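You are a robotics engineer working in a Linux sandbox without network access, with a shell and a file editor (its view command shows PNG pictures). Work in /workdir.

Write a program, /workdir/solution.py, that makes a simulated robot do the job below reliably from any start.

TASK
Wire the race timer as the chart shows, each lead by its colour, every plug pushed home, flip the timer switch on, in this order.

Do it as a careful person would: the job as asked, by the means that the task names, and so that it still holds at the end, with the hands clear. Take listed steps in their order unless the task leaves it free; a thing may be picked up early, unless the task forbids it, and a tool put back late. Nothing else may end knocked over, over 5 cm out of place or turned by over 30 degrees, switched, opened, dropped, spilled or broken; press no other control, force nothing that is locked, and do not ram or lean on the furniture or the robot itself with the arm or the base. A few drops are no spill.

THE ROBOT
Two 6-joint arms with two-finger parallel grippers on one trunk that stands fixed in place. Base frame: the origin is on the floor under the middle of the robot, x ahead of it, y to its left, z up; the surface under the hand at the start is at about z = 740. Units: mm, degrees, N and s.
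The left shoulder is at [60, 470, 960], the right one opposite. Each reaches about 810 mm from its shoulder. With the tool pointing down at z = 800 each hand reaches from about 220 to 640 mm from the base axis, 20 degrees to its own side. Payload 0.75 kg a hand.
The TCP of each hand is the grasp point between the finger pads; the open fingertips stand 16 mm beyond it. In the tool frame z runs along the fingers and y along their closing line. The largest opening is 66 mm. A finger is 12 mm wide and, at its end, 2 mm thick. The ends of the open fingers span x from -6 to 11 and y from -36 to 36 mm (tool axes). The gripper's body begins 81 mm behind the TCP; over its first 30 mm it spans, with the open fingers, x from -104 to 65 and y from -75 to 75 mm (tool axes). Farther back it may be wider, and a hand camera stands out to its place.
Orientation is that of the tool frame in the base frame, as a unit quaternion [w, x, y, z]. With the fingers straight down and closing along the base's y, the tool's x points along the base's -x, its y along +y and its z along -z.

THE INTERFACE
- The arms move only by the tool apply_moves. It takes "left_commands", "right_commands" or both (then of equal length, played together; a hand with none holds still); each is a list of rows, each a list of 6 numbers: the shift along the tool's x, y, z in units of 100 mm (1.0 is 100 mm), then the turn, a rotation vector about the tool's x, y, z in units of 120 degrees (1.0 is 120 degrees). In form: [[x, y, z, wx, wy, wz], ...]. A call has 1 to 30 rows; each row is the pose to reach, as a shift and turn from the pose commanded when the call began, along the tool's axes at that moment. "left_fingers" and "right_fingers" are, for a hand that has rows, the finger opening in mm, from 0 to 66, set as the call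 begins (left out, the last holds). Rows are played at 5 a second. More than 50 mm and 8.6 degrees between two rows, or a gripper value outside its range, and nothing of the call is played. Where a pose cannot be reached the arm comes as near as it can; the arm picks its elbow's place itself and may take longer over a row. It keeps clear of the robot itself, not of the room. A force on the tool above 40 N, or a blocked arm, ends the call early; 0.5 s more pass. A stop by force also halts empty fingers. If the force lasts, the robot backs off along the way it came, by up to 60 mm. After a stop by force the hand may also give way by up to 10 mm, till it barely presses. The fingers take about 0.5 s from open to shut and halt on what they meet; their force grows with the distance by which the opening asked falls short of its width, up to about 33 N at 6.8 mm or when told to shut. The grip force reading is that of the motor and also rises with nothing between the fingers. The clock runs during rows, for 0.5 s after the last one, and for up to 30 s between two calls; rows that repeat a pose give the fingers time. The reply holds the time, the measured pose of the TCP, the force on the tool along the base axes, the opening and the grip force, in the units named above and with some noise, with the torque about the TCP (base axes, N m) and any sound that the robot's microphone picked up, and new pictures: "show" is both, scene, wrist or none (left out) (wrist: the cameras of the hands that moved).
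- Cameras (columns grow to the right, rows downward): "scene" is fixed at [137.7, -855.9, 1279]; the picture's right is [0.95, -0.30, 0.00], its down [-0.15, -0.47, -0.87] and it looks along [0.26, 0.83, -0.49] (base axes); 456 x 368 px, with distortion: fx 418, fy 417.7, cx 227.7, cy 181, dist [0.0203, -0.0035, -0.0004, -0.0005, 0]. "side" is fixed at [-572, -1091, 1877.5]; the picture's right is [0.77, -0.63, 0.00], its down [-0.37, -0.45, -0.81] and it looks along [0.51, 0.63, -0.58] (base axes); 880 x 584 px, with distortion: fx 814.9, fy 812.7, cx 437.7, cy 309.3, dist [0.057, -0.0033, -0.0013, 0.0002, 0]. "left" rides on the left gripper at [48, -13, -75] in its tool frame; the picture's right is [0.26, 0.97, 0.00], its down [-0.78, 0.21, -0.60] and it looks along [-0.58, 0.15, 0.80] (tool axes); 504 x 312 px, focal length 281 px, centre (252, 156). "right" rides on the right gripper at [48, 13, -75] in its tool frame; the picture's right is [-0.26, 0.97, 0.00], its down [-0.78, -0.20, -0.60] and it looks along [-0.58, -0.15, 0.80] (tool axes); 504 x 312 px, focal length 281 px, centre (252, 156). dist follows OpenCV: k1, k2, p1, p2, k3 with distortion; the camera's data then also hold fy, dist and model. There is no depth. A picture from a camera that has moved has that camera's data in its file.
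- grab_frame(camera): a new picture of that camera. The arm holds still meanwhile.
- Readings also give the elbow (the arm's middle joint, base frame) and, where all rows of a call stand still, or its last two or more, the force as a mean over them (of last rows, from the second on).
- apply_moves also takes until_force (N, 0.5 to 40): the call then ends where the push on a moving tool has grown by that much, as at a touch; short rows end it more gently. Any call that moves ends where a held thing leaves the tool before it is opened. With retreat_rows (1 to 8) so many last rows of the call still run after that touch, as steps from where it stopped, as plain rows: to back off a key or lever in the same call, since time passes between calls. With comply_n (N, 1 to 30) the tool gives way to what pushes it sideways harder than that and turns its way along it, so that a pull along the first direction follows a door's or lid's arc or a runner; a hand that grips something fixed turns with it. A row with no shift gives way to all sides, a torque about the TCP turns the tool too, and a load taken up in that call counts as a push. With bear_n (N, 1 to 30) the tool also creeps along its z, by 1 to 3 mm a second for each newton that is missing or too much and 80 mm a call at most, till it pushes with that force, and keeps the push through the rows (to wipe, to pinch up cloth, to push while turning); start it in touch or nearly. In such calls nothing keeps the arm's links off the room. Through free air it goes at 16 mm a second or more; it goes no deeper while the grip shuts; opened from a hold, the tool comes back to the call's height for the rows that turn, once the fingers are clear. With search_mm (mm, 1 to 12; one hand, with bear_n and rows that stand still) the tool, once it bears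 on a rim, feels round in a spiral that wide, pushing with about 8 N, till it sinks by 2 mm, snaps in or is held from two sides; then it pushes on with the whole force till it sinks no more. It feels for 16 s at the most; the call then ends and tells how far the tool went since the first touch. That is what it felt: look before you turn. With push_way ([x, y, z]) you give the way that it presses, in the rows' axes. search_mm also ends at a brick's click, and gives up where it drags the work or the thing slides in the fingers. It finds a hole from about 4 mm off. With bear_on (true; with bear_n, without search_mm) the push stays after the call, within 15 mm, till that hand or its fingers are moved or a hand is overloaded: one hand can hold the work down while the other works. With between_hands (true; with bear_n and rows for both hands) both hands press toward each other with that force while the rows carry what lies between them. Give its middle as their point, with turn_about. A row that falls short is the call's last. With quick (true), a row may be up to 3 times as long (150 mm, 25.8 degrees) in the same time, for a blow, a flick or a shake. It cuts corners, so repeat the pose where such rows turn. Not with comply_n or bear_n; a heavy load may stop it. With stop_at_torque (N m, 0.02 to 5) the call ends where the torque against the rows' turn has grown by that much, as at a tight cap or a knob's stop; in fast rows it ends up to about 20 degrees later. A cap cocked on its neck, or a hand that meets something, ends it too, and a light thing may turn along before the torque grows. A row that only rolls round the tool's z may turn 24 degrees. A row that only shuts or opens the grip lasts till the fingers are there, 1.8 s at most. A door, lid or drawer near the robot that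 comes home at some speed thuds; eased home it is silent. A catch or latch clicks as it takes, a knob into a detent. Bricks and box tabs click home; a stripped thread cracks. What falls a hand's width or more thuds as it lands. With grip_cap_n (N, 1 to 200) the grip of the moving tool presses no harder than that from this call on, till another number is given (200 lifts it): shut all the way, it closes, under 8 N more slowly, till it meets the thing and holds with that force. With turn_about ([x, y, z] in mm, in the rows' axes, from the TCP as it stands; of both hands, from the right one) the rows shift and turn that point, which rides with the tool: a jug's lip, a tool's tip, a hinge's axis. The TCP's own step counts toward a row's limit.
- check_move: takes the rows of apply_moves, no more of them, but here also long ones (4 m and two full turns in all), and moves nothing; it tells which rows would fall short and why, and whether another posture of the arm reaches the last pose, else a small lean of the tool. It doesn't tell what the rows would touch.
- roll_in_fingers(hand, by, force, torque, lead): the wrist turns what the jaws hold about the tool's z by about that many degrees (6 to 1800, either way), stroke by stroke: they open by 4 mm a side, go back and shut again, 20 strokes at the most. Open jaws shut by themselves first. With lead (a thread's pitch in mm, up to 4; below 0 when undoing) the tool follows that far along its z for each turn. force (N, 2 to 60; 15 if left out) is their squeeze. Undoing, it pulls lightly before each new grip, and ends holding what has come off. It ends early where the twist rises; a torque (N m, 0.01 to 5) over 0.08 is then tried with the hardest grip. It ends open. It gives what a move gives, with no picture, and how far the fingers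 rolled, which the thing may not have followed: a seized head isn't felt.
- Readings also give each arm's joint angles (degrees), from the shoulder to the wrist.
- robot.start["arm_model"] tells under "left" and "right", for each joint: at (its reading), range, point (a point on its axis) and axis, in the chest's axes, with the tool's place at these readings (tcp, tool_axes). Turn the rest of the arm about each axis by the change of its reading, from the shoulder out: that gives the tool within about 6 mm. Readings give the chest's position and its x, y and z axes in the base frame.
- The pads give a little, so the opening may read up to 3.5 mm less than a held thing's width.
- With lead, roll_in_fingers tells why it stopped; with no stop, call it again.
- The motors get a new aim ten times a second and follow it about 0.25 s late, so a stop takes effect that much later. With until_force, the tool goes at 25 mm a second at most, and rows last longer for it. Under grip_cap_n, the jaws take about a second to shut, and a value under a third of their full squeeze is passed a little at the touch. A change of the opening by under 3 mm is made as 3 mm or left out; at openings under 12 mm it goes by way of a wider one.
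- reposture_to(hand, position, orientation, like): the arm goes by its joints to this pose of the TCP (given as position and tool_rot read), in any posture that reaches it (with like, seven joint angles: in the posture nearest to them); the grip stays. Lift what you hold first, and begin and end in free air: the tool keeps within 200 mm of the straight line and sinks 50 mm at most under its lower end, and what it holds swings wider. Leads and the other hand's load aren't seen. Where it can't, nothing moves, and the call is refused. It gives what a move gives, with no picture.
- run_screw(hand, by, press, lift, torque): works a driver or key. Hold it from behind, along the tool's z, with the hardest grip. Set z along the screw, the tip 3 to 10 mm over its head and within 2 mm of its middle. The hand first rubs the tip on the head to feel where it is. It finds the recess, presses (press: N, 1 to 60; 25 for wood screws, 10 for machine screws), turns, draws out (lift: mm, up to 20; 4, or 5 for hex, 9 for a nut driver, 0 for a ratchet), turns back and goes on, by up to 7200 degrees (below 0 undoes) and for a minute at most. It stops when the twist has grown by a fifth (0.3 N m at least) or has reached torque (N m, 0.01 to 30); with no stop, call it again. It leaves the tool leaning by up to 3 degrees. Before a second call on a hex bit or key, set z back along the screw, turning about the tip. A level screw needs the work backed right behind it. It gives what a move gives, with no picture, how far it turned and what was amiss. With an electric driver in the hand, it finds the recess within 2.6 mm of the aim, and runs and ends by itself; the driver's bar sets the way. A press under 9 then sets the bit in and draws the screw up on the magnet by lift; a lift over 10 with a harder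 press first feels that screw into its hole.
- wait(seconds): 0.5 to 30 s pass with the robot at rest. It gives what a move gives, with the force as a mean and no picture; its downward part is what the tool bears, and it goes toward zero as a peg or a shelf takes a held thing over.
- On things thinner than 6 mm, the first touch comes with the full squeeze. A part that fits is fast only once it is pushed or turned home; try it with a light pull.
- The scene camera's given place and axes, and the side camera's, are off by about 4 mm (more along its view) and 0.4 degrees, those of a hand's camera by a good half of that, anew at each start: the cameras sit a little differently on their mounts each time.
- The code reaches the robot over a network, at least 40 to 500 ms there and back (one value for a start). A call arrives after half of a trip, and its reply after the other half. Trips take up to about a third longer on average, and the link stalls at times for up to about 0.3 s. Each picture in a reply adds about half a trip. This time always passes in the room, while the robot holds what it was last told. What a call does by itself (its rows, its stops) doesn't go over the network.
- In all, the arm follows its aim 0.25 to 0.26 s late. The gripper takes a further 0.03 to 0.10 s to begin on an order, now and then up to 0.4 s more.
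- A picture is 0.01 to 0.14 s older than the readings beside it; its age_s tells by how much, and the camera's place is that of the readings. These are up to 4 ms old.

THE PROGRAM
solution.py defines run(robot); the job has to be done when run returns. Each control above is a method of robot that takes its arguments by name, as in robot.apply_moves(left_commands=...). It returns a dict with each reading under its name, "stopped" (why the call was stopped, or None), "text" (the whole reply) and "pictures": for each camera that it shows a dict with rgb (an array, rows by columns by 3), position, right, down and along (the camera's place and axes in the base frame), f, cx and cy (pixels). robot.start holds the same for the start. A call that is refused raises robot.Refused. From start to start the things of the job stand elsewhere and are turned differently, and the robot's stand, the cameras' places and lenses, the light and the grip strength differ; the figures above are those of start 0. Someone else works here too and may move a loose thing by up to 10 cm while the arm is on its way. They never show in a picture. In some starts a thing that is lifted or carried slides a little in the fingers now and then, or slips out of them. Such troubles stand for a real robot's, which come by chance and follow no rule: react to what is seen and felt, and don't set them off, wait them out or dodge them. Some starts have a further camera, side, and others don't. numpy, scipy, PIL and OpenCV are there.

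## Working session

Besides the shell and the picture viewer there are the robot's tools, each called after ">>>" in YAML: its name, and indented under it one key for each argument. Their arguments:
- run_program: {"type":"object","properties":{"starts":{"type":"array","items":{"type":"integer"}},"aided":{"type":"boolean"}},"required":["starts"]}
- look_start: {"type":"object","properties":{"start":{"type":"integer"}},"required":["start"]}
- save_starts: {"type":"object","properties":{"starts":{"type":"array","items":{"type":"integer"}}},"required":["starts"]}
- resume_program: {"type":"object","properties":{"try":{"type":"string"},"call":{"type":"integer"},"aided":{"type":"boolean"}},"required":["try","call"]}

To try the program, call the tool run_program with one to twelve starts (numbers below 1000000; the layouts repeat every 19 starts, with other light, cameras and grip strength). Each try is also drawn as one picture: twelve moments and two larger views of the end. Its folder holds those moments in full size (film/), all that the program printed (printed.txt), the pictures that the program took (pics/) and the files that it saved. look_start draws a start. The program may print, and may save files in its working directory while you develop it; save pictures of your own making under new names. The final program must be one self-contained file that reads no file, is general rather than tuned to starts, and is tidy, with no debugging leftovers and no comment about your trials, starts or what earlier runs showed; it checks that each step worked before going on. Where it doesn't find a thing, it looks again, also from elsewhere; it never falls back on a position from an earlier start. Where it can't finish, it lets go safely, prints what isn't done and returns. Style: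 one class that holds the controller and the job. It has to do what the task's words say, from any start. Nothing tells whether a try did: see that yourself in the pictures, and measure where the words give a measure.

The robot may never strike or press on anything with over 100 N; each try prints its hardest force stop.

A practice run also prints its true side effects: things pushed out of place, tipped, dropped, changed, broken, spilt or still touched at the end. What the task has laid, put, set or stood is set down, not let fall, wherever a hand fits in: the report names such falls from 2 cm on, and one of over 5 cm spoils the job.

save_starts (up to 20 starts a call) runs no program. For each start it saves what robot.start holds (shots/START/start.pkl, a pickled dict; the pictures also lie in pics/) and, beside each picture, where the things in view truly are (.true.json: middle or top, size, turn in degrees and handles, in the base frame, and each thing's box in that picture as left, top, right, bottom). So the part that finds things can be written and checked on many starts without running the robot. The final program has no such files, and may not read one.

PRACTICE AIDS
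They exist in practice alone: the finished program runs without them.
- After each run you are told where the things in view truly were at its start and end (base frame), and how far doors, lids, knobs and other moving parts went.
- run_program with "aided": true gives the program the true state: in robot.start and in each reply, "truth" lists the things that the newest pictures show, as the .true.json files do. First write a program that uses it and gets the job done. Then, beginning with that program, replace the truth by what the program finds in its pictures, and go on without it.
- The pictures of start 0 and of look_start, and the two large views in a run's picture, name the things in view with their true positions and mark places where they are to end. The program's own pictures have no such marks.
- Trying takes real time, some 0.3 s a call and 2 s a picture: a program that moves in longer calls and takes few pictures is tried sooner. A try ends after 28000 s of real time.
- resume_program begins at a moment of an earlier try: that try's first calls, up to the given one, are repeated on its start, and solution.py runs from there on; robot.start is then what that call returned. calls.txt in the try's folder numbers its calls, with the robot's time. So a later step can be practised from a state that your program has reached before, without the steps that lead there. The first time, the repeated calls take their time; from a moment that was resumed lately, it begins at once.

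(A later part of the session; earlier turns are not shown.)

>>> run_program:
  starts: [40,41,42,43,44,46,47,48,49,50]
  aided: true

```text
start 40: the program ran to its end; ended at 1396 s after 675 calls; force stops 1, the hardest at 40 N; side effects: none; picture: runs/019_start40/film.png
truly, at the start (base frame, mm): red lead middle [349.0, 79.0, 743.0]; red plug middle [283.0, 283.0, 746.0], turned 18.0 degrees; red plug middle [414.0, -125.0, 746.0], turned -162.0 degrees; black lead middle [328.0, -317.0, 743.0]; black plug middle [350.0, -182.0, 746.0], turned -9.0 degrees; black plug middle [306.0, -452.0, 746.0], turned 171.0 degrees; grey lead middle [404.0, 224.0, 743.0]; grey plug middle [439.0, 356.0, 746.0], turned -10.0 degrees; grey plug middle [392.0, 87.0, 746.0], turned 170.0 degrees; blue lead middle [465.0, -308.0, 743.0]; blue plug middle [463.0, -94.0, 746.0], turned 1.0 degrees; blue plug middle [468.0, -522.0, 746.0], turned -179.0 degrees; yellow lead middle [433.0, -32.0, 743.0]; yellow plug middle [402.0, 165.0, 746.0], turned 9.0 degrees; yellow plug middle [464.0, -228.0, 746.0], turned -171.0 degrees; timer switch middle [578.0, -62.0, 816.0], slid to 0.0 (shut 0.0, open 15.0)
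truly, at the end (base frame, mm): red lead middle [476.0, -169.0, 775.0]; red plug middle [519.0, -15.0, 780.0], turned -89.0 degrees; red plug middle [519.0, -290.0, 780.0], turned 85.0 degrees; black lead middle [443.0, 115.0, 768.0]; black plug middle [517.0, 65.0, 780.0], turned 90.0 degrees; black plug middle [516.0, 160.0, 780.0], turned 89.0 degrees; grey lead middle [447.0, -125.0, 765.0]; grey plug middle [515.0, -93.0, 780.0], turned -95.0 degrees; grey plug middle [516.0, -190.0, 780.0], turned -90.0 degrees; blue lead middle [433.0, -204.0, 759.0]; blue plug middle [519.0, -55.0, 780.0], turned -90.0 degrees; blue plug middle [519.0, -330.0, 780.0], turned -90.0 degrees; yellow lead middle [434.0, 137.0, 762.0]; yellow plug middle [519.0, 255.0, 780.0], turned -89.0 degrees; yellow plug middle [519.0, 25.0, 780.0], turned -90.0 degrees; timer switch middle [578.0, -78.0, 816.0], slid to 15.0 (shut 0.0, open 15.0)
truly, parts that move: timer switch slides from 0 (shut) to 15 (open) mm: 0 at the start, 0 to 15 on the way, 15 at the end
Setback: the left arm was stopped on its way
Setback: the yellow plug has slipped in the fingers
MARK insp1 t 893.7 call 406
Setback: the left arm was stopped on its way
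Setback: the black plug is not where it was seen
Setback: the fingers came down on something at the black plug
Setback: the black plug is not where it was seen
MARK insp2 t 1126.0 call 528
Setback: the grey plug is not where it was seen
MARK insp3 t 1319.5 call 635
MARK switch t 1362.7 call 658
All leads are plugged in and the timer is on.

start 41: the program ran to its end; ended at 988 s after 520 calls; force stops 0; side effects: none; picture: runs/019_start41/film.png
truly, at the start (base frame, mm): red lead middle [321.0, 150.0, 743.0]; red plug middle [287.0, 360.0, 746.0], turned 5.0 degrees; red plug middle [363.0, -58.0, 746.0], turned -169.0 degrees; black lead middle [263.0, -133.0, 743.0]; black plug middle [248.0, 3.0, 746.0], turned 6.0 degrees; black plug middle [278.0, -269.0, 746.0], turned -174.0 degrees; grey lead middle [354.0, 353.0, 743.0]; grey plug middle [387.0, 484.0, 746.0], turned -16.0 degrees; grey plug middle [320.0, 221.0, 746.0], turned 164.0 degrees; blue lead middle [313.0, -215.0, 743.0]; blue plug middle [326.0, -1.0, 746.0], turned -3.0 degrees; blue plug middle [300.0, -428.0, 746.0], turned 177.0 degrees; yellow lead middle [446.0, -89.0, 743.0]; yellow plug middle [442.0, 109.0, 746.0], turned 1.0 degrees; yellow plug middle [451.0, -288.0, 746.0], turned -179.0 degrees; timer switch middle [528.0, -12.0, 816.0], slid to 0.0 (shut 0.0, open 15.0)
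truly, at the end (base frame, mm): red lead middle [380.0, -97.0, 761.0]; red plug middle [469.0, 35.0, 780.0], turned -90.0 degrees; red plug middle [469.0, -240.0, 780.0], turned -90.0 degrees; black lead middle [393.0, 157.0, 769.0]; black plug middle [467.0, 210.0, 780.0], turned -91.0 degrees; black plug middle [467.0, 115.0, 780.0], turned -91.0 degrees; grey lead middle [393.0, -83.0, 771.0]; grey plug middle [466.0, -45.0, 780.0], turned -90.0 degrees; grey plug middle [466.0, -140.0, 780.0], turned -91.0 degrees; blue lead middle [381.0, -148.0, 759.0]; blue plug middle [469.0, -5.0, 780.0], turned -89.0 degrees; blue plug middle [469.0, -280.0, 780.0], turned -90.0 degrees; yellow lead middle [378.0, 197.0, 767.0]; yellow plug middle [468.0, 305.0, 780.0], turned -90.0 degrees; yellow plug middle [469.0, 75.0, 780.0], turned -90.0 degrees; timer switch middle [528.0, -28.0, 816.0], slid to 15.0 (shut 0.0, open 15.0)
truly, parts that move: timer switch slides from 0 (shut) to 15 (open) mm: 0 at the start, 0 to 15 on the way, 15 at the end
MARK insp1 t 836.8 call 423
MARK insp2 t 934.4 call 481
MARK switch t 960.7 call 504
All leads are plugged in and the timer is on.

start 42: the program did not end by itself; ended at 3064 s after 1700 calls; force stops 0; side effects: none; picture: runs/019_start42/film.png
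truly, at the start (base frame, mm): red lead middle [264.0, 196.0, 743.0]; red plug middle [296.0, 407.0, 746.0], turned -9.0 degrees; red plug middle [232.0, -16.0, 746.0], turned 171.0 degrees; black lead middle [338.0, -265.0, 743.0]; black plug middle [276.0, -143.0, 746.0], turned 27.0 degrees; black plug middle [399.0, -387.0, 746.0], turned -153.0 degrees; grey lead middle [381.0, 355.0, 743.0]; grey plug middle [331.0, 482.0, 746.0], turned 21.0 degrees; grey plug middle [430.0, 227.0, 746.0], turned -159.0 degrees; blue lead middle [395.0, -156.0, 743.0]; blue plug middle [448.0, 52.0, 746.0], turned -15.0 degrees; blue plug middle [341.0, -363.0, 747.0], turned 165.0 degrees; yellow lead middle [375.0, 62.0, 743.0]; yellow plug middle [361.0, 260.0, 746.0], turned 5.0 degrees; yellow plug middle [376.0, -135.0, 746.0], turned 176.0 degrees; timer switch middle [528.0, -12.0, 816.0], slid to 0.0 (shut 0.0, open 15.0)
truly, at the end (base frame, mm): red lead middle [265.0, 221.0, 743.0]; red plug middle [297.0, 433.0, 746.0], turned -3.0 degrees; red plug middle [214.0, 12.0, 746.0], turned 167.0 degrees; black lead middle [406.0, 155.0, 761.0]; black plug middle [466.0, 209.0, 779.0], turned -88.0 degrees; black plug middle [466.0, 115.0, 781.0], turned -90.0 degrees; grey lead middle [319.0, -101.0, 761.0]; grey plug middle [359.0, -219.0, 754.0], turned -170.0 degrees; grey plug middle [278.0, 26.0, 749.0], turned 25.0 degrees; blue lead middle [271.0, -279.0, 735.0]; blue plug middle [468.0, -280.0, 780.0], turned 100.0 degrees; blue plug middle [169.0, -277.0, 591.0], turned 177.0 degrees; yellow lead middle [379.0, 196.0, 760.0]; yellow plug middle [468.0, 305.0, 780.0], turned -90.0 degrees; yellow plug middle [469.0, 75.0, 780.0], turned -91.0 degrees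; timer switch middle [528.0, -12.0, 816.0], slid to 0.0 (shut 0.0, open 15.0)
truly, parts that move: timer switch slides from 0 (shut) to 15 (open) mm: 0 at the start, 0 to 0 on the way, 0 at the end
Setback: the black plug has slipped in the fingers
Setback: the black plug is not where it was seen
Setback: the grey plug has slipped in the fingers
Setback: the grey plug has slipped in the fingers
Setback: the grey plug has slipped in the fingers
Setback: the yellow plug is not where it was seen
Setback: the blue plug is not where it was seen
Setback: no loose blue plug is in sight
Setback: no loose blue plug is in sight
Setback: no loose blue plug is in sight
Setback: no loose blue plug is in sight
Setback: no loose blue plug is in sight
Setback: no loose blue plug is in sight
Setback: no loose blue plug is in sight
Setback: no loose blue plug is in sight
MARK insp1 t 1514.4 call 793
Setback: no loose blue plug is in sight
Setback: no loose blue plug is in sight
Setback: no loose blue plug is in sight
Setback: no loose blue plug is in sight
Setback: no loose blue plug is in sight
Setback: no loose blue plug is in sight
Setback: no loose blue plug is in sight
Setback: no loose blue plug is in sight
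Setback: no loose blue plug is in sight
Setback: no loose blue plug is in sight
Setback: no loose blue plug is in sight
Setback: no loose blue plug is in sight
Setback: no loose blue plug is in sight
Setback: no loose blue plug is in sight
Setback: no loose blue plug is in sight
MARK insp2 t 2916.6 call 1613
Setback: no loose blue plug is in sight

start 43: the program ran to its end; ended at 3371 s after 1790 calls; force stops 0; side effects: race grey lead a on the floor; race grey lead b on the floor; picture: runs/019_start43/film.png
truly, at the start (base frame, mm): red lead middle [331.0, 268.0, 743.0]; red plug middle [305.0, 480.0, 746.0], turned 6.0 degrees; red plug middle [356.0, 56.0, 746.0], turned -174.0 degrees; black lead middle [241.0, -244.0, 743.0]; black plug middle [243.0, -107.0, 746.0], turned -1.0 degrees; black plug middle [239.0, -380.0, 746.0], turned 179.0 degrees; grey lead middle [333.0, 355.0, 745.0]; grey plug middle [355.0, 489.0, 746.0], turned -12.0 degrees; grey plug middle [316.0, 219.0, 747.0], turned 175.0 degrees; blue lead middle [391.0, -124.0, 744.0]; blue plug middle [400.0, 77.0, 746.0], turned 17.0 degrees; blue plug middle [351.0, -327.0, 746.0], turned 178.0 degrees; yellow lead middle [381.0, -60.0, 743.0]; yellow plug middle [363.0, 138.0, 746.0], turned 5.0 degrees; yellow plug middle [399.0, -258.0, 746.0], turned -176.0 degrees; timer switch middle [528.0, -12.0, 816.0], slid to 0.0 (shut 0.0, open 15.0)
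truly, at the end (base frame, mm): red lead middle [428.0, -134.0, 793.0]; red plug middle [468.0, -240.0, 780.0], turned -90.0 degrees; red plug middle [469.0, 35.0, 780.0], turned -89.0 degrees; black lead middle [348.0, 118.0, 756.0]; black plug middle [283.0, 121.0, 748.0], turned 148.0 degrees; black plug middle [466.0, 115.0, 780.0], turned -91.0 degrees; grey lead middle [314.0, -168.0, 3.0]; grey plug middle [319.0, -300.0, 6.0], turned 161.0 degrees; grey plug middle [279.0, -36.0, 6.0], turned 16.0 degrees; blue lead middle [381.0, -147.0, 759.0]; blue plug middle [469.0, -5.0, 780.0], turned -89.0 degrees; blue plug middle [469.0, -280.0, 780.0], turned -90.0 degrees; yellow lead middle [381.0, 198.0, 760.0]; yellow plug middle [469.0, 305.0, 780.0], turned -90.0 degrees; yellow plug middle [469.0, 75.0, 780.0], turned -90.0 degrees; timer switch middle [528.0, -12.0, 816.0], slid to 0.0 (shut 0.0, open 15.0)
truly, parts that move: timer switch slides from 0 (shut) to 15 (open) mm: 0 at the start, 0 to 0 on the way, 0 at the end
 the grey plug is not where it was seen
Setback: the grey plug stood on its narrow side
Setback: the grey plug stood on its narrow side
Setback: the grey plug stood on its narrow side
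Setback: the grey plug stood on its narrow side
Setback: the grey plug is not where it was seen
Setback: the grey plug is not where it was seen
Setback: the grey plug is not where it was seen
Setback: the grey plug is not where it was seen
Setback: no loose grey plug is in sight
Setback: the grey plug is not where it was seen
Setback: the grey plug is not where it was seen
Setback: the grey plug is not where it was seen
Setback: no loose grey plug is in sight
Setback: the grey plug is not where it was seen
MARK insp1 t 1665.3 call 854
Setback: the grey plug is not where it was seen
Setback: the grey plug is not where it was seen
Setback: the grey plug is not where it was seen
Setback: no loose grey plug is in sight
Setback: the grey plug is not where it was seen
Setback: no loose grey plug is in sight
Setback: no loose grey plug is in sight
Setback: the grey plug is not where it was seen
Setback: the grey plug is not where it was seen
Setback: no loose grey plug is in sight
Setback: the grey plug is not where it was seen
Setback: the grey plug is not where it was seen
Setback: the grey plug is not where it was seen
Setback: the grey plug is not where it was seen
Setback: the grey plug is not where it was seen
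MARK insp2 t 3017.2 call 1585
Setback: the fingers came down on something at the black plug
Setback: the black plug is not where it was seen
Setback: the fingers came down on something at the black plug
Setback: the fingers came down on something at the black plug
Setback: the fingers came down on something at the black plug
Setback: the fingers came down on something at the black plug
Setback: the fingers came down on something at the black plug
Setback: the fingers came down on something at the black plug
Setback: the fingers came down on something at the black plug
Setback: the fingers came down on something at the black plug
Setback: the fingers came down on something at the black plug
Setback: the fingers came down on something at the black plug
Setback: the fingers came down on something at the black plug
Setback: the fingers came down on something at the black plug
Setback: the black plug is not where it was seen
MARK insp3 t 3345.4 call 1774
Not done: plug home in the battery socket, plug home in the timer screen socket, plug home in the screen socket, switch on

start 44: the program crashed; ended at 450 s after 223 calls; force stops 0; side effects: none; picture: runs/019_start44/film.png
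truly, at the start (base frame, mm): red lead middle [417.0, 42.0, 744.0]; red plug middle [402.0, 253.0, 746.0], turned 0.0 degrees; red plug middle [426.0, -170.0, 746.0], turned 178.0 degrees; black lead middle [398.0, -296.0, 743.0]; black plug middle [346.0, -169.0, 746.0], turned 22.0 degrees; black plug middle [450.0, -423.0, 746.0], turned -158.0 degrees; grey lead middle [432.0, 255.0, 743.0]; grey plug middle [378.0, 380.0, 746.0], turned 23.0 degrees; grey plug middle [486.0, 129.0, 746.0], turned -157.0 degrees; blue lead middle [362.0, -181.0, 743.0]; blue plug middle [381.0, 32.0, 746.0], turned -5.0 degrees; blue plug middle [342.0, -394.0, 746.0], turned 175.0 degrees; yellow lead middle [449.0, -58.0, 744.0]; yellow plug middle [444.0, 119.0, 747.0], turned -24.0 degrees; yellow plug middle [494.0, -241.0, 746.0], turned -180.0 degrees; timer switch middle [578.0, -62.0, 816.0], slid to 0.0 (shut 0.0, open 15.0)
truly, at the end (base frame, mm): red lead middle [314.0, -104.0, 722.0]; red plug middle [221.0, -117.0, 588.0], turned 78.0 degrees; red plug middle [458.0, -178.0, 748.0], turned -160.0 degrees; black lead middle [399.0, -296.0, 743.0]; black plug middle [346.0, -170.0, 747.0], turned 23.0 degrees; black plug middle [450.0, -423.0, 746.0], turned -158.0 degrees; grey lead middle [380.0, -189.0, 765.0]; grey plug middle [245.0, -183.0, 746.0], turned 86.0 degrees; grey plug middle [516.0, -190.0, 781.0], turned -90.0 degrees; blue lead middle [371.0, -213.0, 743.0]; blue plug middle [333.0, -91.0, 746.0], turned 84.0 degrees; blue plug middle [342.0, -399.0, 746.0], turned -174.0 degrees; yellow lead middle [424.0, -70.0, 744.0]; yellow plug middle [437.0, 113.0, 746.0], turned -20.0 degrees; yellow plug middle [499.0, -247.0, 746.0], turned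 -153.0 degrees; timer switch middle [578.0, -62.0, 816.0], slid to 0.0 (shut 0.0, open 15.0)
truly, parts that move: timer switch slides from 0 (shut) to 15 (open) mm: 0 at the start, 0 to 0 on the way, 0 at the end
File "/workdir/tmp/devjob.py", line 57, in f
    try: step(*a)
         ~~~~^^^^
  File "/workdir/tmp/devjob.py", line 54, in advance
    super().advance(colour)
    ~~~~~~~~~~~~~~~^^^^^^^^
  File "/workdir/core.py", line 1502, in advance
    self.pick(move)
    ~~~~~~~~~^^^^^^
  File "/workdir/tmp/devjob.py", line 70, in pick
    super().pick(m); v=s.views[-1]
    ~~~~~~~~~~~~^^^
  File "/workdir/core.py", line 1269, in pick
    plug = self.locate(hand, move["plug"])
  File "/workdir/core.py", line 1251, in locate
    raise RuntimeError("the %s plug is not where it was seen" % plug["colour"])
RuntimeError: the grey plug is not where it was seen

During handling of the above exception, another exception occurred:

Traceback (most recent call last):
  File "solution.py", line 5, in run
    try: j.do_job()
         ~~~~~~~~^^
  File "/workdir/core.py", line 1642, in do_job
    self.wire()
    ~~~~~~~~~^^
  File "/workdir/core.py", line 1545, in wire
    setbacks += not self.attempt(self.advance, self.lead)
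                    ~~~~~~~~~~~~^^^^^^^^^^^^^^^^^^^^^^^^^
  File "/workdir/tmp/devjob.py", line 59, in attempt
    return super().attempt(f,*a)
           ~~~~~~~~~~~~~~~^^^^^^
  File "/workdir/core.py", line 1535, in attempt
    self.let_go()
    ~~~~~~~~~~~^^
  File "/workdir/core.py", line 1525, in let_go
    self.set_fingers(hand, max(28, self.opening(hand)))
    ~~~~~~~~~~~~~~~~^^^^^^^^^^^^^^^^^^^^^^^^^^^^^^^^^^^
  File "/workdir/core.py", line 1000, in set_fingers
    return self.play(hand, [self.aims[hand]] * 3, opening)
           ~~~~~~~~~^^^^^^^^^^^^^^^^^^^^^^^^^^^^^^^^^^^^^^
  File "/workdir/tmp/devjob.py", line 26, in play
    ok=super().play(hand,aims,fingers); r=s.reply
  File "/workdir/core.py", line 956, in play
    self.take(hand, self.robot.apply_moves(**order))
                    ~~~~~~~~~~~~~~~~~~~~~~^^^^^^^^^
  File "/workdir/tmp/devjob.py", line 8, in apply_moves
    def apply_moves(s,**k): s.n+=1; return s.r.apply_moves(**k)
                                           ~~~~~~~~~~~~~~~^^^^^
Refused: 66.1 is not a number from 0 to 66

start 46: the program ran to its end; ended at 3932 s after 1974 calls; force stops 5, the hardest at 72 N; side effects: none; picture: runs/019_start46/film.png
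truly, at the start (base frame, mm): red lead middle [378.0, 340.0, 743.0]; red plug middle [403.0, 552.0, 746.0], turned -7.0 degrees; red plug middle [353.0, 127.0, 746.0], turned 173.0 degrees; black lead middle [297.0, -143.0, 743.0]; black plug middle [301.0, -6.0, 746.0], turned -2.0 degrees; black plug middle [293.0, -279.0, 746.0], turned 178.0 degrees; grey lead middle [413.0, 299.0, 743.0]; grey plug middle [397.0, 434.0, 746.0], turned 7.0 degrees; grey plug middle [429.0, 163.0, 746.0], turned -173.0 degrees; blue lead middle [363.0, -133.0, 743.0]; blue plug middle [313.0, 75.0, 746.0], turned 13.0 degrees; blue plug middle [412.0, -341.0, 746.0], turned -167.0 degrees; yellow lead middle [408.0, 69.0, 743.0]; yellow plug middle [394.0, 268.0, 746.0], turned 4.0 degrees; yellow plug middle [423.0, -129.0, 746.0], turned -176.0 degrees; timer switch middle [528.0, -12.0, 816.0], slid to 0.0 (shut 0.0, open 15.0)
truly, at the end (base frame, mm): red lead middle [381.0, -94.0, 759.0]; red plug middle [469.0, 35.0, 780.0], turned -91.0 degrees; red plug middle [467.0, -240.0, 780.0], turned -90.0 degrees; black lead middle [448.0, 149.0, 771.0]; black plug middle [466.0, 210.0, 780.0], turned -91.0 degrees; black plug middle [466.0, 114.0, 779.0], turned 133.0 degrees; grey lead middle [458.0, 32.0, 795.0]; grey plug middle [471.0, 146.0, 751.0], turned -2.0 degrees; grey plug middle [466.0, -44.0, 779.0], turned -92.0 degrees; blue lead middle [418.0, -123.0, 774.0]; blue plug middle [468.0, -5.0, 780.0], turned -90.0 degrees; blue plug middle [468.0, -280.0, 780.0], turned -90.0 degrees; yellow lead middle [391.0, 173.0, 761.0]; yellow plug middle [469.0, 305.0, 780.0], turned -90.0 degrees; yellow plug middle [469.0, 75.0, 780.0], turned -90.0 degrees; timer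 switch middle [528.0, -12.0, 816.0], slid to 0.0 (shut 0.0, open 15.0)
truly, parts that move: timer switch slides from 0 (shut) to 15 (open) mm: 0 at the start, 0 to 0 on the way, 0 at the end
Setback: the fingers came down on something at the grey plug
Setback: the grey plug stood on its narrow side
Setback: the grey plug is not where it was seen
Setback: the left arm was stopped near its goal
Setback: the red plug is not where it was seen
Setback: the right arm was stopped near its goal
Setback: the grey plug is not where it was seen
MARK insp1 t 1213.8 call 547
Setback: the black plug did not go home in the battery socket
Setback: the black plug is not where it was seen
Setback: the black plug did not go home in the battery socket
Setback: the grey plug is not where it was seen
Setback: the fingers came down on something at the grey plug
Setback: the left arm was stopped near its goal
Setback: the fingers came down on something at the grey plug
Setback: the grey plug is not where it was seen
Setback: the grey plug is not where it was seen
Setback: no loose grey plug is in sight
Setback: the grey plug is not where it was seen
Setback: the left arm was stopped near its goal
Setback: the grey plug is not where it was seen
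Setback: the grey plug is not where it was seen
Setback: the grey plug is not where it was seen
MARK insp2 t 2770.6 call 1348
Setback: the grey plug is not where it was seen
Setback: the grey plug is not where it was seen
Setback: the grey plug is not where it was seen
Setback: the grey plug is not where it was seen
Setback: the left arm was stopped near its goal
Setback: the grey plug is not where it was seen
Setback: the grey plug is not where it was seen
Setback: the grey plug is not where it was seen
Setback: the grey plug is not where it was seen
Setback: no loose grey plug is in sight
Setback: the grey plug is not where it was seen
Setback: the grey plug is not where it was seen
Setback: the grey plug is not where it was seen
Setback: the grey plug is not where it was seen
Setback: the grey plug is not where it was seen
MARK insp3 t 3901.1 call 1954
Not done: plug home in the screen socket, switch on

start 47: the program crashed; ended at 158 s after 69 calls; force stops 0; side effects: none; picture: runs/019_start47/film.png
truly, at the start (base frame, mm): red lead middle [341.0, 312.0, 743.0]; red plug middle [326.0, 525.0, 746.0], turned 4.0 degrees; red plug middle [355.0, 98.0, 746.0], turned -176.0 degrees; black lead middle [290.0, -277.0, 743.0]; black plug middle [296.0, -140.0, 746.0], turned -2.0 degrees; black plug middle [285.0, -414.0, 746.0], turned 178.0 degrees; grey lead middle [422.0, 281.0, 743.0]; grey plug middle [434.0, 417.0, 746.0], turned -5.0 degrees; grey plug middle [408.0, 145.0, 746.0], turned 175.0 degrees; blue lead middle [403.0, -175.0, 743.0]; blue plug middle [346.0, 31.0, 746.0], turned 15.0 degrees; blue plug middle [458.0, -382.0, 746.0], turned -164.0 degrees; yellow lead middle [432.0, -72.0, 743.0]; yellow plug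 middle [455.0, 125.0, 746.0], turned -4.0 degrees; yellow plug middle [392.0, -266.0, 747.0], turned 163.0 degrees; timer switch middle [528.0, -12.0, 816.0], slid to 0.0 (shut 0.0, open 15.0)
truly, at the end (base frame, mm): red lead middle [341.0, 312.0, 743.0]; red plug middle [326.0, 525.0, 746.0], turned 4.0 degrees; red plug middle [355.0, 98.0, 746.0], turned -176.0 degrees; black lead middle [290.0, -277.0, 743.0]; black plug middle [296.0, -140.0, 746.0], turned -2.0 degrees; black plug middle [285.0, -414.0, 746.0], turned 178.0 degrees; grey lead middle [299.0, 88.0, 747.0]; grey plug middle [301.0, -5.0, 746.0], turned 38.0 degrees; grey plug middle [409.0, 101.0, 747.0], turned 70.0 degrees; blue lead middle [403.0, -175.0, 743.0]; blue plug middle [346.0, 31.0, 746.0], turned 15.0 degrees; blue plug middle [458.0, -382.0, 746.0], turned -164.0 degrees; yellow lead middle [432.0, -72.0, 743.0]; yellow plug middle [455.0, 125.0, 746.0], turned -4.0 degrees; yellow plug middle [392.0, -266.0, 747.0], turned 163.0 degrees; timer switch middle [528.0, -12.0, 816.0], slid to 0.0 (shut 0.0, open 15.0)
truly, parts that move: timer switch slides from 0 (shut) to 15 (open) mm: 0 at the start, 0 to 0 on the way, 0 at the end
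File "/workdir/tmp/devjob.py", line 57, in f
    try: step(*a)
         ~~~~^^^^
  File "/workdir/tmp/devjob.py", line 54, in advance
    super().advance(colour)
    ~~~~~~~~~~~~~~~^^^^^^^^
  File "/workdir/core.py", line 1502, in advance
    self.pick(move)
    ~~~~~~~~~^^^^^^
  File "/workdir/tmp/devjob.py", line 70, in pick
    super().pick(m); v=s.views[-1]
    ~~~~~~~~~~~~^^^
  File "/workdir/core.py", line 1269, in pick
    plug = self.locate(hand, move["plug"])
  File "/workdir/core.py", line 1251, in locate
    raise RuntimeError("the %s plug is not where it was seen" % plug["colour"])
RuntimeError: the grey plug is not where it was seen

During handling of the above exception, another exception occurred:

Traceback (most recent call last):
  File "solution.py", line 5, in run
    try: j.do_job()
         ~~~~~~~~^^
  File "/workdir/core.py", line 1642, in do_job
    self.wire()
    ~~~~~~~~~^^
  File "/workdir/core.py", line 1545, in wire
    setbacks += not self.attempt(self.advance, self.lead)
                    ~~~~~~~~~~~~^^^^^^^^^^^^^^^^^^^^^^^^^
  File "/workdir/tmp/devjob.py", line 59, in attempt
    return super().attempt(f,*a)
           ~~~~~~~~~~~~~~~^^^^^^
  File "/workdir/core.py", line 1535, in attempt
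    self.let_go()
    ~~~~~~~~~~~^^
  File "/workdir/core.py", line 1525, in let_go
    self.set_fingers(hand, max(28, self.opening(hand)))
    ~~~~~~~~~~~~~~~~^^^^^^^^^^^^^^^^^^^^^^^^^^^^^^^^^^^
  File "/workdir/core.py", line 1000, in set_fingers
    return self.play(hand, [self.aims[hand]] * 3, opening)
           ~~~~~~~~~^^^^^^^^^^^^^^^^^^^^^^^^^^^^^^^^^^^^^^
  File "/workdir/tmp/devjob.py", line 26, in play
    ok=super().play(hand,aims,fingers); r=s.reply
  File "/workdir/core.py", line 956, in play
    self.take(hand, self.robot.apply_moves(**order))
                    ~~~~~~~~~~~~~~~~~~~~~~^^^^^^^^^
  File "/workdir/tmp/devjob.py", line 8, in apply_moves
    def apply_moves(s,**k): s.n+=1; return s.r.apply_moves(**k)
                                           ~~~~~~~~~~~~~~~^^^^^
Refused: 66.1 is not a number from 0 to 66

start 48: the program ran to its end; ended at 893 s after 445 calls; force stops 0; side effects: none; picture: runs/019_start48/film.png
truly, at the start (base frame, mm): red lead middle [266.0, 211.0, 743.0]; red plug middle [248.0, 425.0, 746.0], turned 5.0 degrees; red plug middle [283.0, -2.0, 746.0], turned -175.0 degrees; black lead middle [239.0, -243.0, 743.0]; black plug middle [241.0, -106.0, 746.0], turned -1.0 degrees; black plug middle [238.0, -380.0, 746.0], turned 179.0 degrees; grey lead middle [335.0, 335.0, 743.0]; grey plug middle [334.0, 471.0, 746.0], turned 0.0 degrees; grey plug middle [336.0, 198.0, 746.0], turned -180.0 degrees; blue lead middle [413.0, -117.0, 743.0]; blue plug middle [397.0, 97.0, 746.0], turned 4.0 degrees; blue plug middle [428.0, -330.0, 746.0], turned -176.0 degrees; yellow lead middle [366.0, -61.0, 743.0]; yellow plug middle [328.0, 134.0, 746.0], turned 11.0 degrees; yellow plug middle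 [405.0, -256.0, 746.0], turned -169.0 degrees; timer switch middle [528.0, -12.0, 816.0], slid to 0.0 (shut 0.0, open 15.0)
truly, at the end (base frame, mm): red lead middle [381.0, -96.0, 761.0]; red plug middle [469.0, 35.0, 780.0], turned -90.0 degrees; red plug middle [469.0, -240.0, 780.0], turned -90.0 degrees; black lead middle [393.0, 154.0, 774.0]; black plug middle [466.0, 210.0, 780.0], turned -91.0 degrees; black plug middle [467.0, 115.0, 780.0], turned -90.0 degrees; grey lead middle [394.0, -84.0, 773.0]; grey plug middle [466.0, -45.0, 780.0], turned -90.0 degrees; grey plug middle [466.0, -140.0, 780.0], turned -90.0 degrees; blue lead middle [381.0, -148.0, 759.0]; blue plug middle [469.0, -5.0, 780.0], turned -89.0 degrees; blue plug middle [469.0, -280.0, 780.0], turned -90.0 degrees; yellow lead middle [380.0, 197.0, 760.0]; yellow plug middle [469.0, 305.0, 780.0], turned -90.0 degrees; yellow plug middle [469.0, 75.0, 780.0], turned -91.0 degrees; timer switch middle [528.0, -28.0, 816.0], slid to 15.0 (shut 0.0, open 15.0)
truly, parts that move: timer switch slides from 0 (shut) to 15 (open) mm: 0 at the start, 0 to 15 on the way, 15 at the end
MARK insp1 t 839.3 call 408
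MARK switch t 864.7 call 429
All leads are plugged in and the timer is on.

start 49: the program ran to its end; ended at 1067 s after 584 calls; force stops 1, the hardest at 42 N; side effects: none; picture: runs/019_start49/film.png
truly, at the start (base frame, mm): red lead middle [346.0, 187.0, 743.0]; red plug middle [407.0, 393.0, 746.0], turned -16.0 degrees; red plug middle [286.0, -18.0, 746.0], turned 164.0 degrees; black lead middle [323.0, -164.0, 743.0]; black plug middle [351.0, -30.0, 746.0], turned -12.0 degrees; black plug middle [294.0, -298.0, 746.0], turned 168.0 degrees; grey lead middle [296.0, 212.0, 743.0]; grey plug middle [297.0, 348.0, 746.0], turned -1.0 degrees; grey plug middle [294.0, 75.0, 746.0], turned 179.0 degrees; blue lead middle [404.0, -228.0, 743.0]; blue plug middle [447.0, -19.0, 746.0], turned -12.0 degrees; blue plug middle [361.0, -438.0, 746.0], turned 168.0 degrees; yellow lead middle [408.0, -66.0, 743.0]; yellow plug middle [412.0, 133.0, 746.0], turned -1.0 degrees; yellow plug middle [405.0, -265.0, 747.0], turned -179.0 degrees; timer switch middle [528.0, -12.0, 816.0], slid to 0.0 (shut 0.0, open 15.0)
truly, at the end (base frame, mm): red lead middle [383.0, -95.0, 759.0]; red plug middle [469.0, 35.0, 780.0], turned -90.0 degrees; red plug middle [469.0, -240.0, 780.0], turned -90.0 degrees; black lead middle [399.0, 140.0, 773.0]; black plug middle [463.0, 209.0, 780.0], turned -88.0 degrees; black plug middle [467.0, 115.0, 780.0], turned -90.0 degrees; grey lead middle [393.0, -84.0, 776.0]; grey plug middle [466.0, -45.0, 780.0], turned -91.0 degrees; grey plug middle [466.0, -140.0, 781.0], turned -89.0 degrees; blue lead middle [383.0, -135.0, 765.0]; blue plug middle [468.0, -280.0, 780.0], turned -90.0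 degrees; blue plug middle [469.0, -5.0, 780.0], turned -90.0 degrees; yellow lead middle [380.0, 177.0, 761.0]; yellow plug middle [467.0, 305.0, 780.0], turned -90.0 degrees; yellow plug middle [467.0, 75.0, 780.0], turned -90.0 degrees; timer switch middle [528.0, -28.0, 816.0], slid to 15.0 (shut 0.0, open 15.0)
truly, parts that move: timer switch slides from 0 (shut) to 15 (open) mm: 0 at the start, 0 to 15 on the way, 15 at the end
Setback: the grey plug is not where it was seen
Setback: the fingers came down on something at the blue plug
Setback: the blue plug is not where it was seen
Setback: the blue plug is not where it was seen
Setback: the left arm was stopped on its way
Setback: the right arm was stopped on its way
MARK insp1 t 927.0 call 489
MARK insp2 t 1017.8 call 547
MARK switch t 1040.2 call 568
All leads are plugged in and the timer is on.

start 50: the program ran to its end; ended at 1066 s after 542 calls; force stops 1, the hardest at 40 N; side effects: none; picture: runs/019_start50/film.png
truly, at the start (base frame, mm): red lead middle [381.0, 126.0, 743.0]; red plug middle [426.0, 335.0, 746.0], turned -12.0 degrees; red plug middle [336.0, -83.0, 746.0], turned 168.0 degrees; black lead middle [372.0, -236.0, 743.0]; black plug middle [414.0, -105.0, 746.0], turned -18.0 degrees; black plug middle [330.0, -365.0, 746.0], turned 162.0 degrees; grey lead middle [456.0, 77.0, 745.0]; grey plug middle [435.0, 211.0, 746.0], turned 6.0 degrees; grey plug middle [492.0, -55.0, 748.0], turned -160.0 degrees; blue lead middle [452.0, -360.0, 743.0]; blue plug middle [498.0, -151.0, 746.0], turned -12.0 degrees; blue plug middle [406.0, -569.0, 746.0], turned 168.0 degrees; yellow lead middle [441.0, -157.0, 743.0]; yellow plug middle [486.0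, 37.0, 746.0], turned -12.0 degrees; yellow plug middle [397.0, -351.0, 746.0], turned 167.0 degrees; timer switch middle [578.0, -112.0, 816.0], slid to 0.0 (shut 0.0, open 15.0)
truly, at the end (base frame, mm): red lead middle [429.0, -198.0, 760.0]; red plug middle [519.0, -65.0, 780.0], turned -89.0 degrees; red plug middle [518.0, -340.0, 780.0], turned -90.0 degrees; black lead middle [440.0, 58.0, 773.0]; black plug middle [516.0, 110.0, 781.0], turned -90.0 degrees; black plug middle [514.0, 16.0, 780.0], turned -92.0 degrees; grey lead middle [474.0, -150.0, 773.0]; grey plug middle [511.0, -141.0, 778.0], turned -104.0 degrees; grey plug middle [515.0, -238.0, 780.0], turned -97.0 degrees; blue lead middle [431.0, -248.0, 759.0]; blue plug middle [519.0, -105.0, 780.0], turned -89.0 degrees; blue plug middle [519.0, -380.0, 780.0], turned -90.0 degrees; yellow lead middle [430.0, 95.0, 760.0]; yellow plug middle [519.0, 205.0, 780.0], turned -90.0 degrees; yellow plug middle [519.0, -25.0, 780.0], turned -89.0 degrees; timer switch middle [578.0, -128.0, 816.0], slid to 15.0 (shut 0.0, open 15.0)
truly, parts that move: timer switch slides from 0 (shut) to 15 (open) mm: 0 at the start, 0 to 15 on the way, 15 at the end
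Setback: the grey plug is not where it was seen
Setback: the grey plug has slipped in the fingers
Setback: the yellow plug did not go home in the gate box socket
MARK insp1 t 1007.3 call 500
MARK switch t 1035.7 call 525
All leads are plugged in and the timer is on.
```

```bash
cd /workdir; cat > tmp/tr.sh <<'E'
#!/bin/bash
# tr.sh RUN [from] [to]
grep -v "sight \|felt" /workdir/runs/$1/trace.txt | sed 's/array//g; s/[()]//g; s/  */ /g; s/\. / /g; s/\.\]/]/g; s/\.,/,/g' | cut -c1-${W:-190} | sed -n "${2:-1},${3:-400}p"
E
chmod +x tmp/tr.sh; tmp/tr.sh 019_start41; grep -h felt runs/019_*/trace.txt | awk '{print $NF}' | sort -n | tr '\n' ' '
```

```text
[78 #43 v20] STEP 1 black
[78 #43 v20] pick left t 14 lean 10 -> battery cost 3.3 q 0.96 crowd 0.0 [-229.8 -33 ] 95
[101 #53 v23] held w 12.0 fit 1.00 0.69 0.77 rise -0.9 Fz 8 grip [-1.1 -2.1 0.6] truth [-232, -30, 43], 8.0, 90
[101 #53 v23] draw [-201.5 -302.1] [[-200 , 1.7], [-200 , 214.9]] -> [-200.9 -70.1]
[153 #77 v31] push A 1.4 10:4.8-0.2,-7 14:9.5S-0.2,-8 
[156 #80 v32] IN battery [-13 , 0.1, 0 ], 0.0, 89
[156 #80 v32] STEP 2 black
[169 #85 v34] pick left t 20 lean 0 -> timer power cost 1.1 q 0.95 crowd 0.0 [-206.6 11.5] -120
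[190 #95 v37] held w 12.0 fit 1.00 0.89 0.91 rise -0.5 Fz 9 grip [1.6 0.3 0.4] truth [-209, 13, 45], 150.0, 89
[234 #115 v43] push B 1.2 10:4.2-0.5,-8 14:9.0S-0.5,-7 
[237 #118 v44] IN timer power [-13, 0, 0], -1.0, 90
[237 #118 v44] STEP 3 grey
[237 #118 v44] pick left t 14 lean 0 -> None cost 6.9 q 0.80 crowd 0.0 [-159.5 185.4] -112
[254 #127 v47] held w 16.9 fit 0.95 0.93 0.95 rise -0.7 Fz 9 grip [ 2.6 -0.1 0.3] truth [-164, 187, 44], 165.0, 91
[266 #132 v47] put [-200 -80] -72
[266 #132 v47] STEP 4 grey
[266 #132 v47] pick right t 20 lean 0 -> screen cost 0.6 q 0.80 crowd 0.0 [-200 -80] -72
[286 #142 v50] held w 16.9 fit 0.87 0.79 0.86 rise -0.8 Fz 8 grip [-0.1 -0.5 1.3] truth [-195, -77, 46], -166.0, 91
[286 #142 v50] draw [-145.6 199.8] [[-200 , -85.2], [-200 , -254.5]] -> [-169.9 28.9]
[337 #166 v58] push A 2.2 10:3.5-1.1,-4 14:8.3S-1.2,-5 
[340 #169 v59] IN screen [-14 , 0.5, 0 ], -3.0, 90
[340 #169 v59] STEP 5 grey
[344 #171 v60] pick right t 20 lean 0 -> timer screen cost 1.9 q 0.89 crowd 0.5 [-137.4 11.6] 58
[361 #180 v63] held w 16.9 fit 0.83 0.85 0.82 rise 0.5 Fz 10 grip [ 0.8 -0.7 1.1] truth [-138, 7, 42], -32.0, 89
[413 #205 v71] push B 2.8 10:4.1-0.2,-6 14:5.5-0.1,-9 18:9.2S-1.0,-13 
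[416 #208 v72] IN timer screen [-14, 0, 0], 0.0, 91
[416 #208 v72] STEP 6 yellow
[416 #208 v72] pick left t 20 lean -10 -> gate box cost 8.2 q 0.96 crowd 0.1 [-37.8 71.7] 89
[436 #218 v75] held w 12.0 fit 0.97 1.00 0.80 rise 3.1 Fz 24 grip [ 3.9 -4.6 -0.7] truth [-40, 77, 40], -1.0, 92
[436 #218 v75] draw [ -27.9 -319.7] [[-200 , 179.2], [-200 , 349.4]] -> [-105.6 -49.6]
[478 #237 v80] push A -0.2 10:6.3-2.7,-2 14:12.0S-1.4,-8 
[481 #240 v81] IN gate box [-12 , 0.6, 0 ], 0.0, 89
[481 #240 v81] STEP 7 yellow
[486 #242 v82] pick left t 20 lean 0 -> timer gate cost 3.8 q 0.96 crowd 3.9 [-124.1 -12 ] -66
[502 #251 v85] held w 11.7 fit 1.00 0.97 0.94 rise -0.6 Fz 11 grip [1.3 0.1 0.3] truth [-108, -22, 39], -153.0, 89
[550 #274 v92] push B 2.0 10:6.7-0.0,-6 14:9.60.1,-13 18:14.3S-0.6,-14 
[554 #277 v93] IN timer gate [-11, 0, 0], -1.0, 90
[554 #277 v93] STEP 8 blue
[554 #277 v93] pick right t 14 lean 0 -> finish lane 2 cost 2.8 q 0.95 crowd 0.2 [-176.1 -461.2] -93
[574 #287 v96] held w 11.7 fit 0.92 0.89 0.77 rise -0.1 Fz 21 grip [ 2.2 -0.1 0.1] truth [-178, -462, 46], 175.0, 92
[574 #287 v96] draw [-165.7 -26.7] [[-200 , -485.6], [-200 , -513.3]] -> [-168.9 -74.4]
[626 #312 v104] push A 3.3 10:7.0-2.4,-5 14:10.1-2.0,-9 18:13.8S-2.1,-12 
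[629 #315 v105] IN finish lane 2 [-11 , -1.7, -1 ], 1.0, 92
[629 #315 v105] STEP 9 blue
[633 #317 v106] pick right t 20 lean 0 -> timer lane 2 cost 3.4 q 0.96 crowd 2.7 [-153.3 -75.3] 41
[648 #326 v109] held w 12.0 fit 0.98 0.85 0.76 rise 0.7 Fz 12 grip [ 1.2 -0.7 0.3] truth [-152, -79, 43], -50.0, 91
[684 #343 v113] push B 3.7 10:7.50.3,-7 14:10.1-0.2,-12 18:14.4S0.1,-8 
[688 #346 v114] IN timer lane 2 [-11, 0, 0], 1.0, 90
[688 #346 v114] STEP 10 red
[688 #346 v114] pick right t 14 lean 0 -> finish lane 1 cost 4.2 q 0.95 crowd 2.4 [-130 -33.1] -45
[703 #355 v117] held w 12.0 fit 1.00 0.94 0.71 rise 0.1 Fz 9 grip [-1.8 -0.5 1.2] truth [-131, -39, 44], -136.0, 90
[703 #355 v117] draw [-191.8 322.9] [[-200 , -105.1], [-200 , -393.8]] -> [-195.5 46.2]
[758 #381 v125] push A 2.8 10:5.2-1.0,-5 14:7.4-1.6,-10 18:12.8S-2.2,-8 
[761 #384 v126] IN finish lane 1 [-11 , -1.2, 0 ], 1.0, 91
[761 #384 v126] STEP 11 red
[767 #387 v127] pick left t 20 lean 10 -> timer lane 1 cost 2.2 q 0.95 crowd 0.0 [-228.9 40.8] 96
[784 #396 v130] held w 12.0 fit 0.86 0.95 0.86 rise 0.2 Fz 10 grip [ 1.4 -2.2 0.5] truth [-226, 44, 44], 6.0, 91
[833 #420 v138] push B 3.4 10:8.2-0.8,-4 14:13.8S-0.4,-9 
[837 #423 v139] IN timer lane 1 [-11, 0, 0], 0.0, 89
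[837 #423 v139] INSPECT
[840 #425 v140] CHECK gate box 1.4 fit 0.98 [-12 0.6 0 ]
[841 #427 v141] CHECK battery 0.4 fit 0.92 [-13 0.1 0 ]
[843 #429 v142] CHECK timer power inf fit 0.20 [-13 95 0]
[845 #431 v143] CHECK timer gate 0.4 fit 1.00 [-11 0 0]
[846 #433 v144] CHECK timer lane 1 0.1 fit 1.00 [-11 0 0]
[848 #435 v145] CHECK timer lane 2 0.4 fit 1.00 [-11 0 0]
[850 #437 v146] CHECK timer screen 2.4 fit 0.86 [-14 0 0]
[858 #440 v147] CHECK screen 0.8 fit 0.95 [-14 -0.5 0 ]
[860 #442 v148] CHECK finish lane 1 -0.0 fit 0.98 [-11 -1.2 0 ]
[862 #444 v149] CHECK finish lane 2 -0.4 fit 0.89 [-11 -1.7 0 ]
[862 #444 v149] STEP 12 black
[862 #444 v149] pick left t 14 lean 0 -> timer power cost 0.2 q 0.94 crowd 0.0 [-195.8 78.4] -95
[882 #454 v152] held w 12.0 fit 1.00 1.00 0.85 rise -0.2 Fz 15 grip [2.9 0.1 0.1] truth [-197, 79, 43], 175.0, 90
[930 #478 v160] push A 2.2 10:4.3-0.8,-9 14:9.0S-1.0,-10 
[934 #481 v161] IN timer power [-13, 0, 0], -1.0, 90
[934 #481 v161] INSPECT
[937 #483 v162] CHECK gate box 1.4 fit 0.98 [-12 0.6 0 ]
[939 #485 v163] CHECK battery 0.2 fit 0.94 [-13 0.1 0 ]
[940 #487 v164] CHECK timer power 0.3 fit 1.00 [-13 0 0]
[942 #489 v165] CHECK timer gate 0.3 fit 0.98 [-11 0 0]
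[944 #491 v166] CHECK timer lane 1 -0.1 fit 1.00 [-11 0 0]
[946 #493 v167] CHECK timer lane 2 0.0 fit 1.00 [-11 0 0]
[949 #497 v169] CHECK timer screen 0.5 fit 0.89 [-14 0 0]
[957 #500 v170] CHECK screen 0.8 fit 0.93 [-14 -0.5 0 ]
[959 #502 v171] CHECK finish lane 1 -0.1 fit 0.98 [-11 -1.2 0 ]
[961 #504 v172] CHECK finish lane 2 -0.2 fit 0.92 [-11 -1.7 0 ]
[961 #504 v172] SWITCH
[964 #506 v173] KNOB right -47.0 [0.0]
[984 #519 v174] KNOB right -62.2 [15.0]
-3.1 -1.6 -1.2 -1.2 -1.2 -0.8 -0.8 -0.6 -0.6 -0.6 -0.6 -0.5 -0.5 -0.5 -0.5 -0.5 -0.5 -0.5 -0.4 -0.4 -0.4 -0.4 -0.4 -0.3 -0.3 -0.2 -0.2 -0.2 -0.2 -0.2 -0.1 -0.1 -0.1 -0.1 -0.0 -0.0 -0.0 0.0 0.0 0.1 0.2 0.2 0.2 0.2 0.2 0.2 0.3 0.3 0.3 0.4 0.4 0.4 0.4 0.5 0.5 0.6 0.6 0.6 0.6 0.7 0.8 0.9 0.9 0.9 1.1 1.3 1.3 1.3 1.4 1.5 1.7 1.8 1.8 1.9 2.0 2.0 2.0 2.1 2.1 2.2 2.3 2.3 2.5 2.7 2.8 3.2 3.8 5.1 7.6 
```

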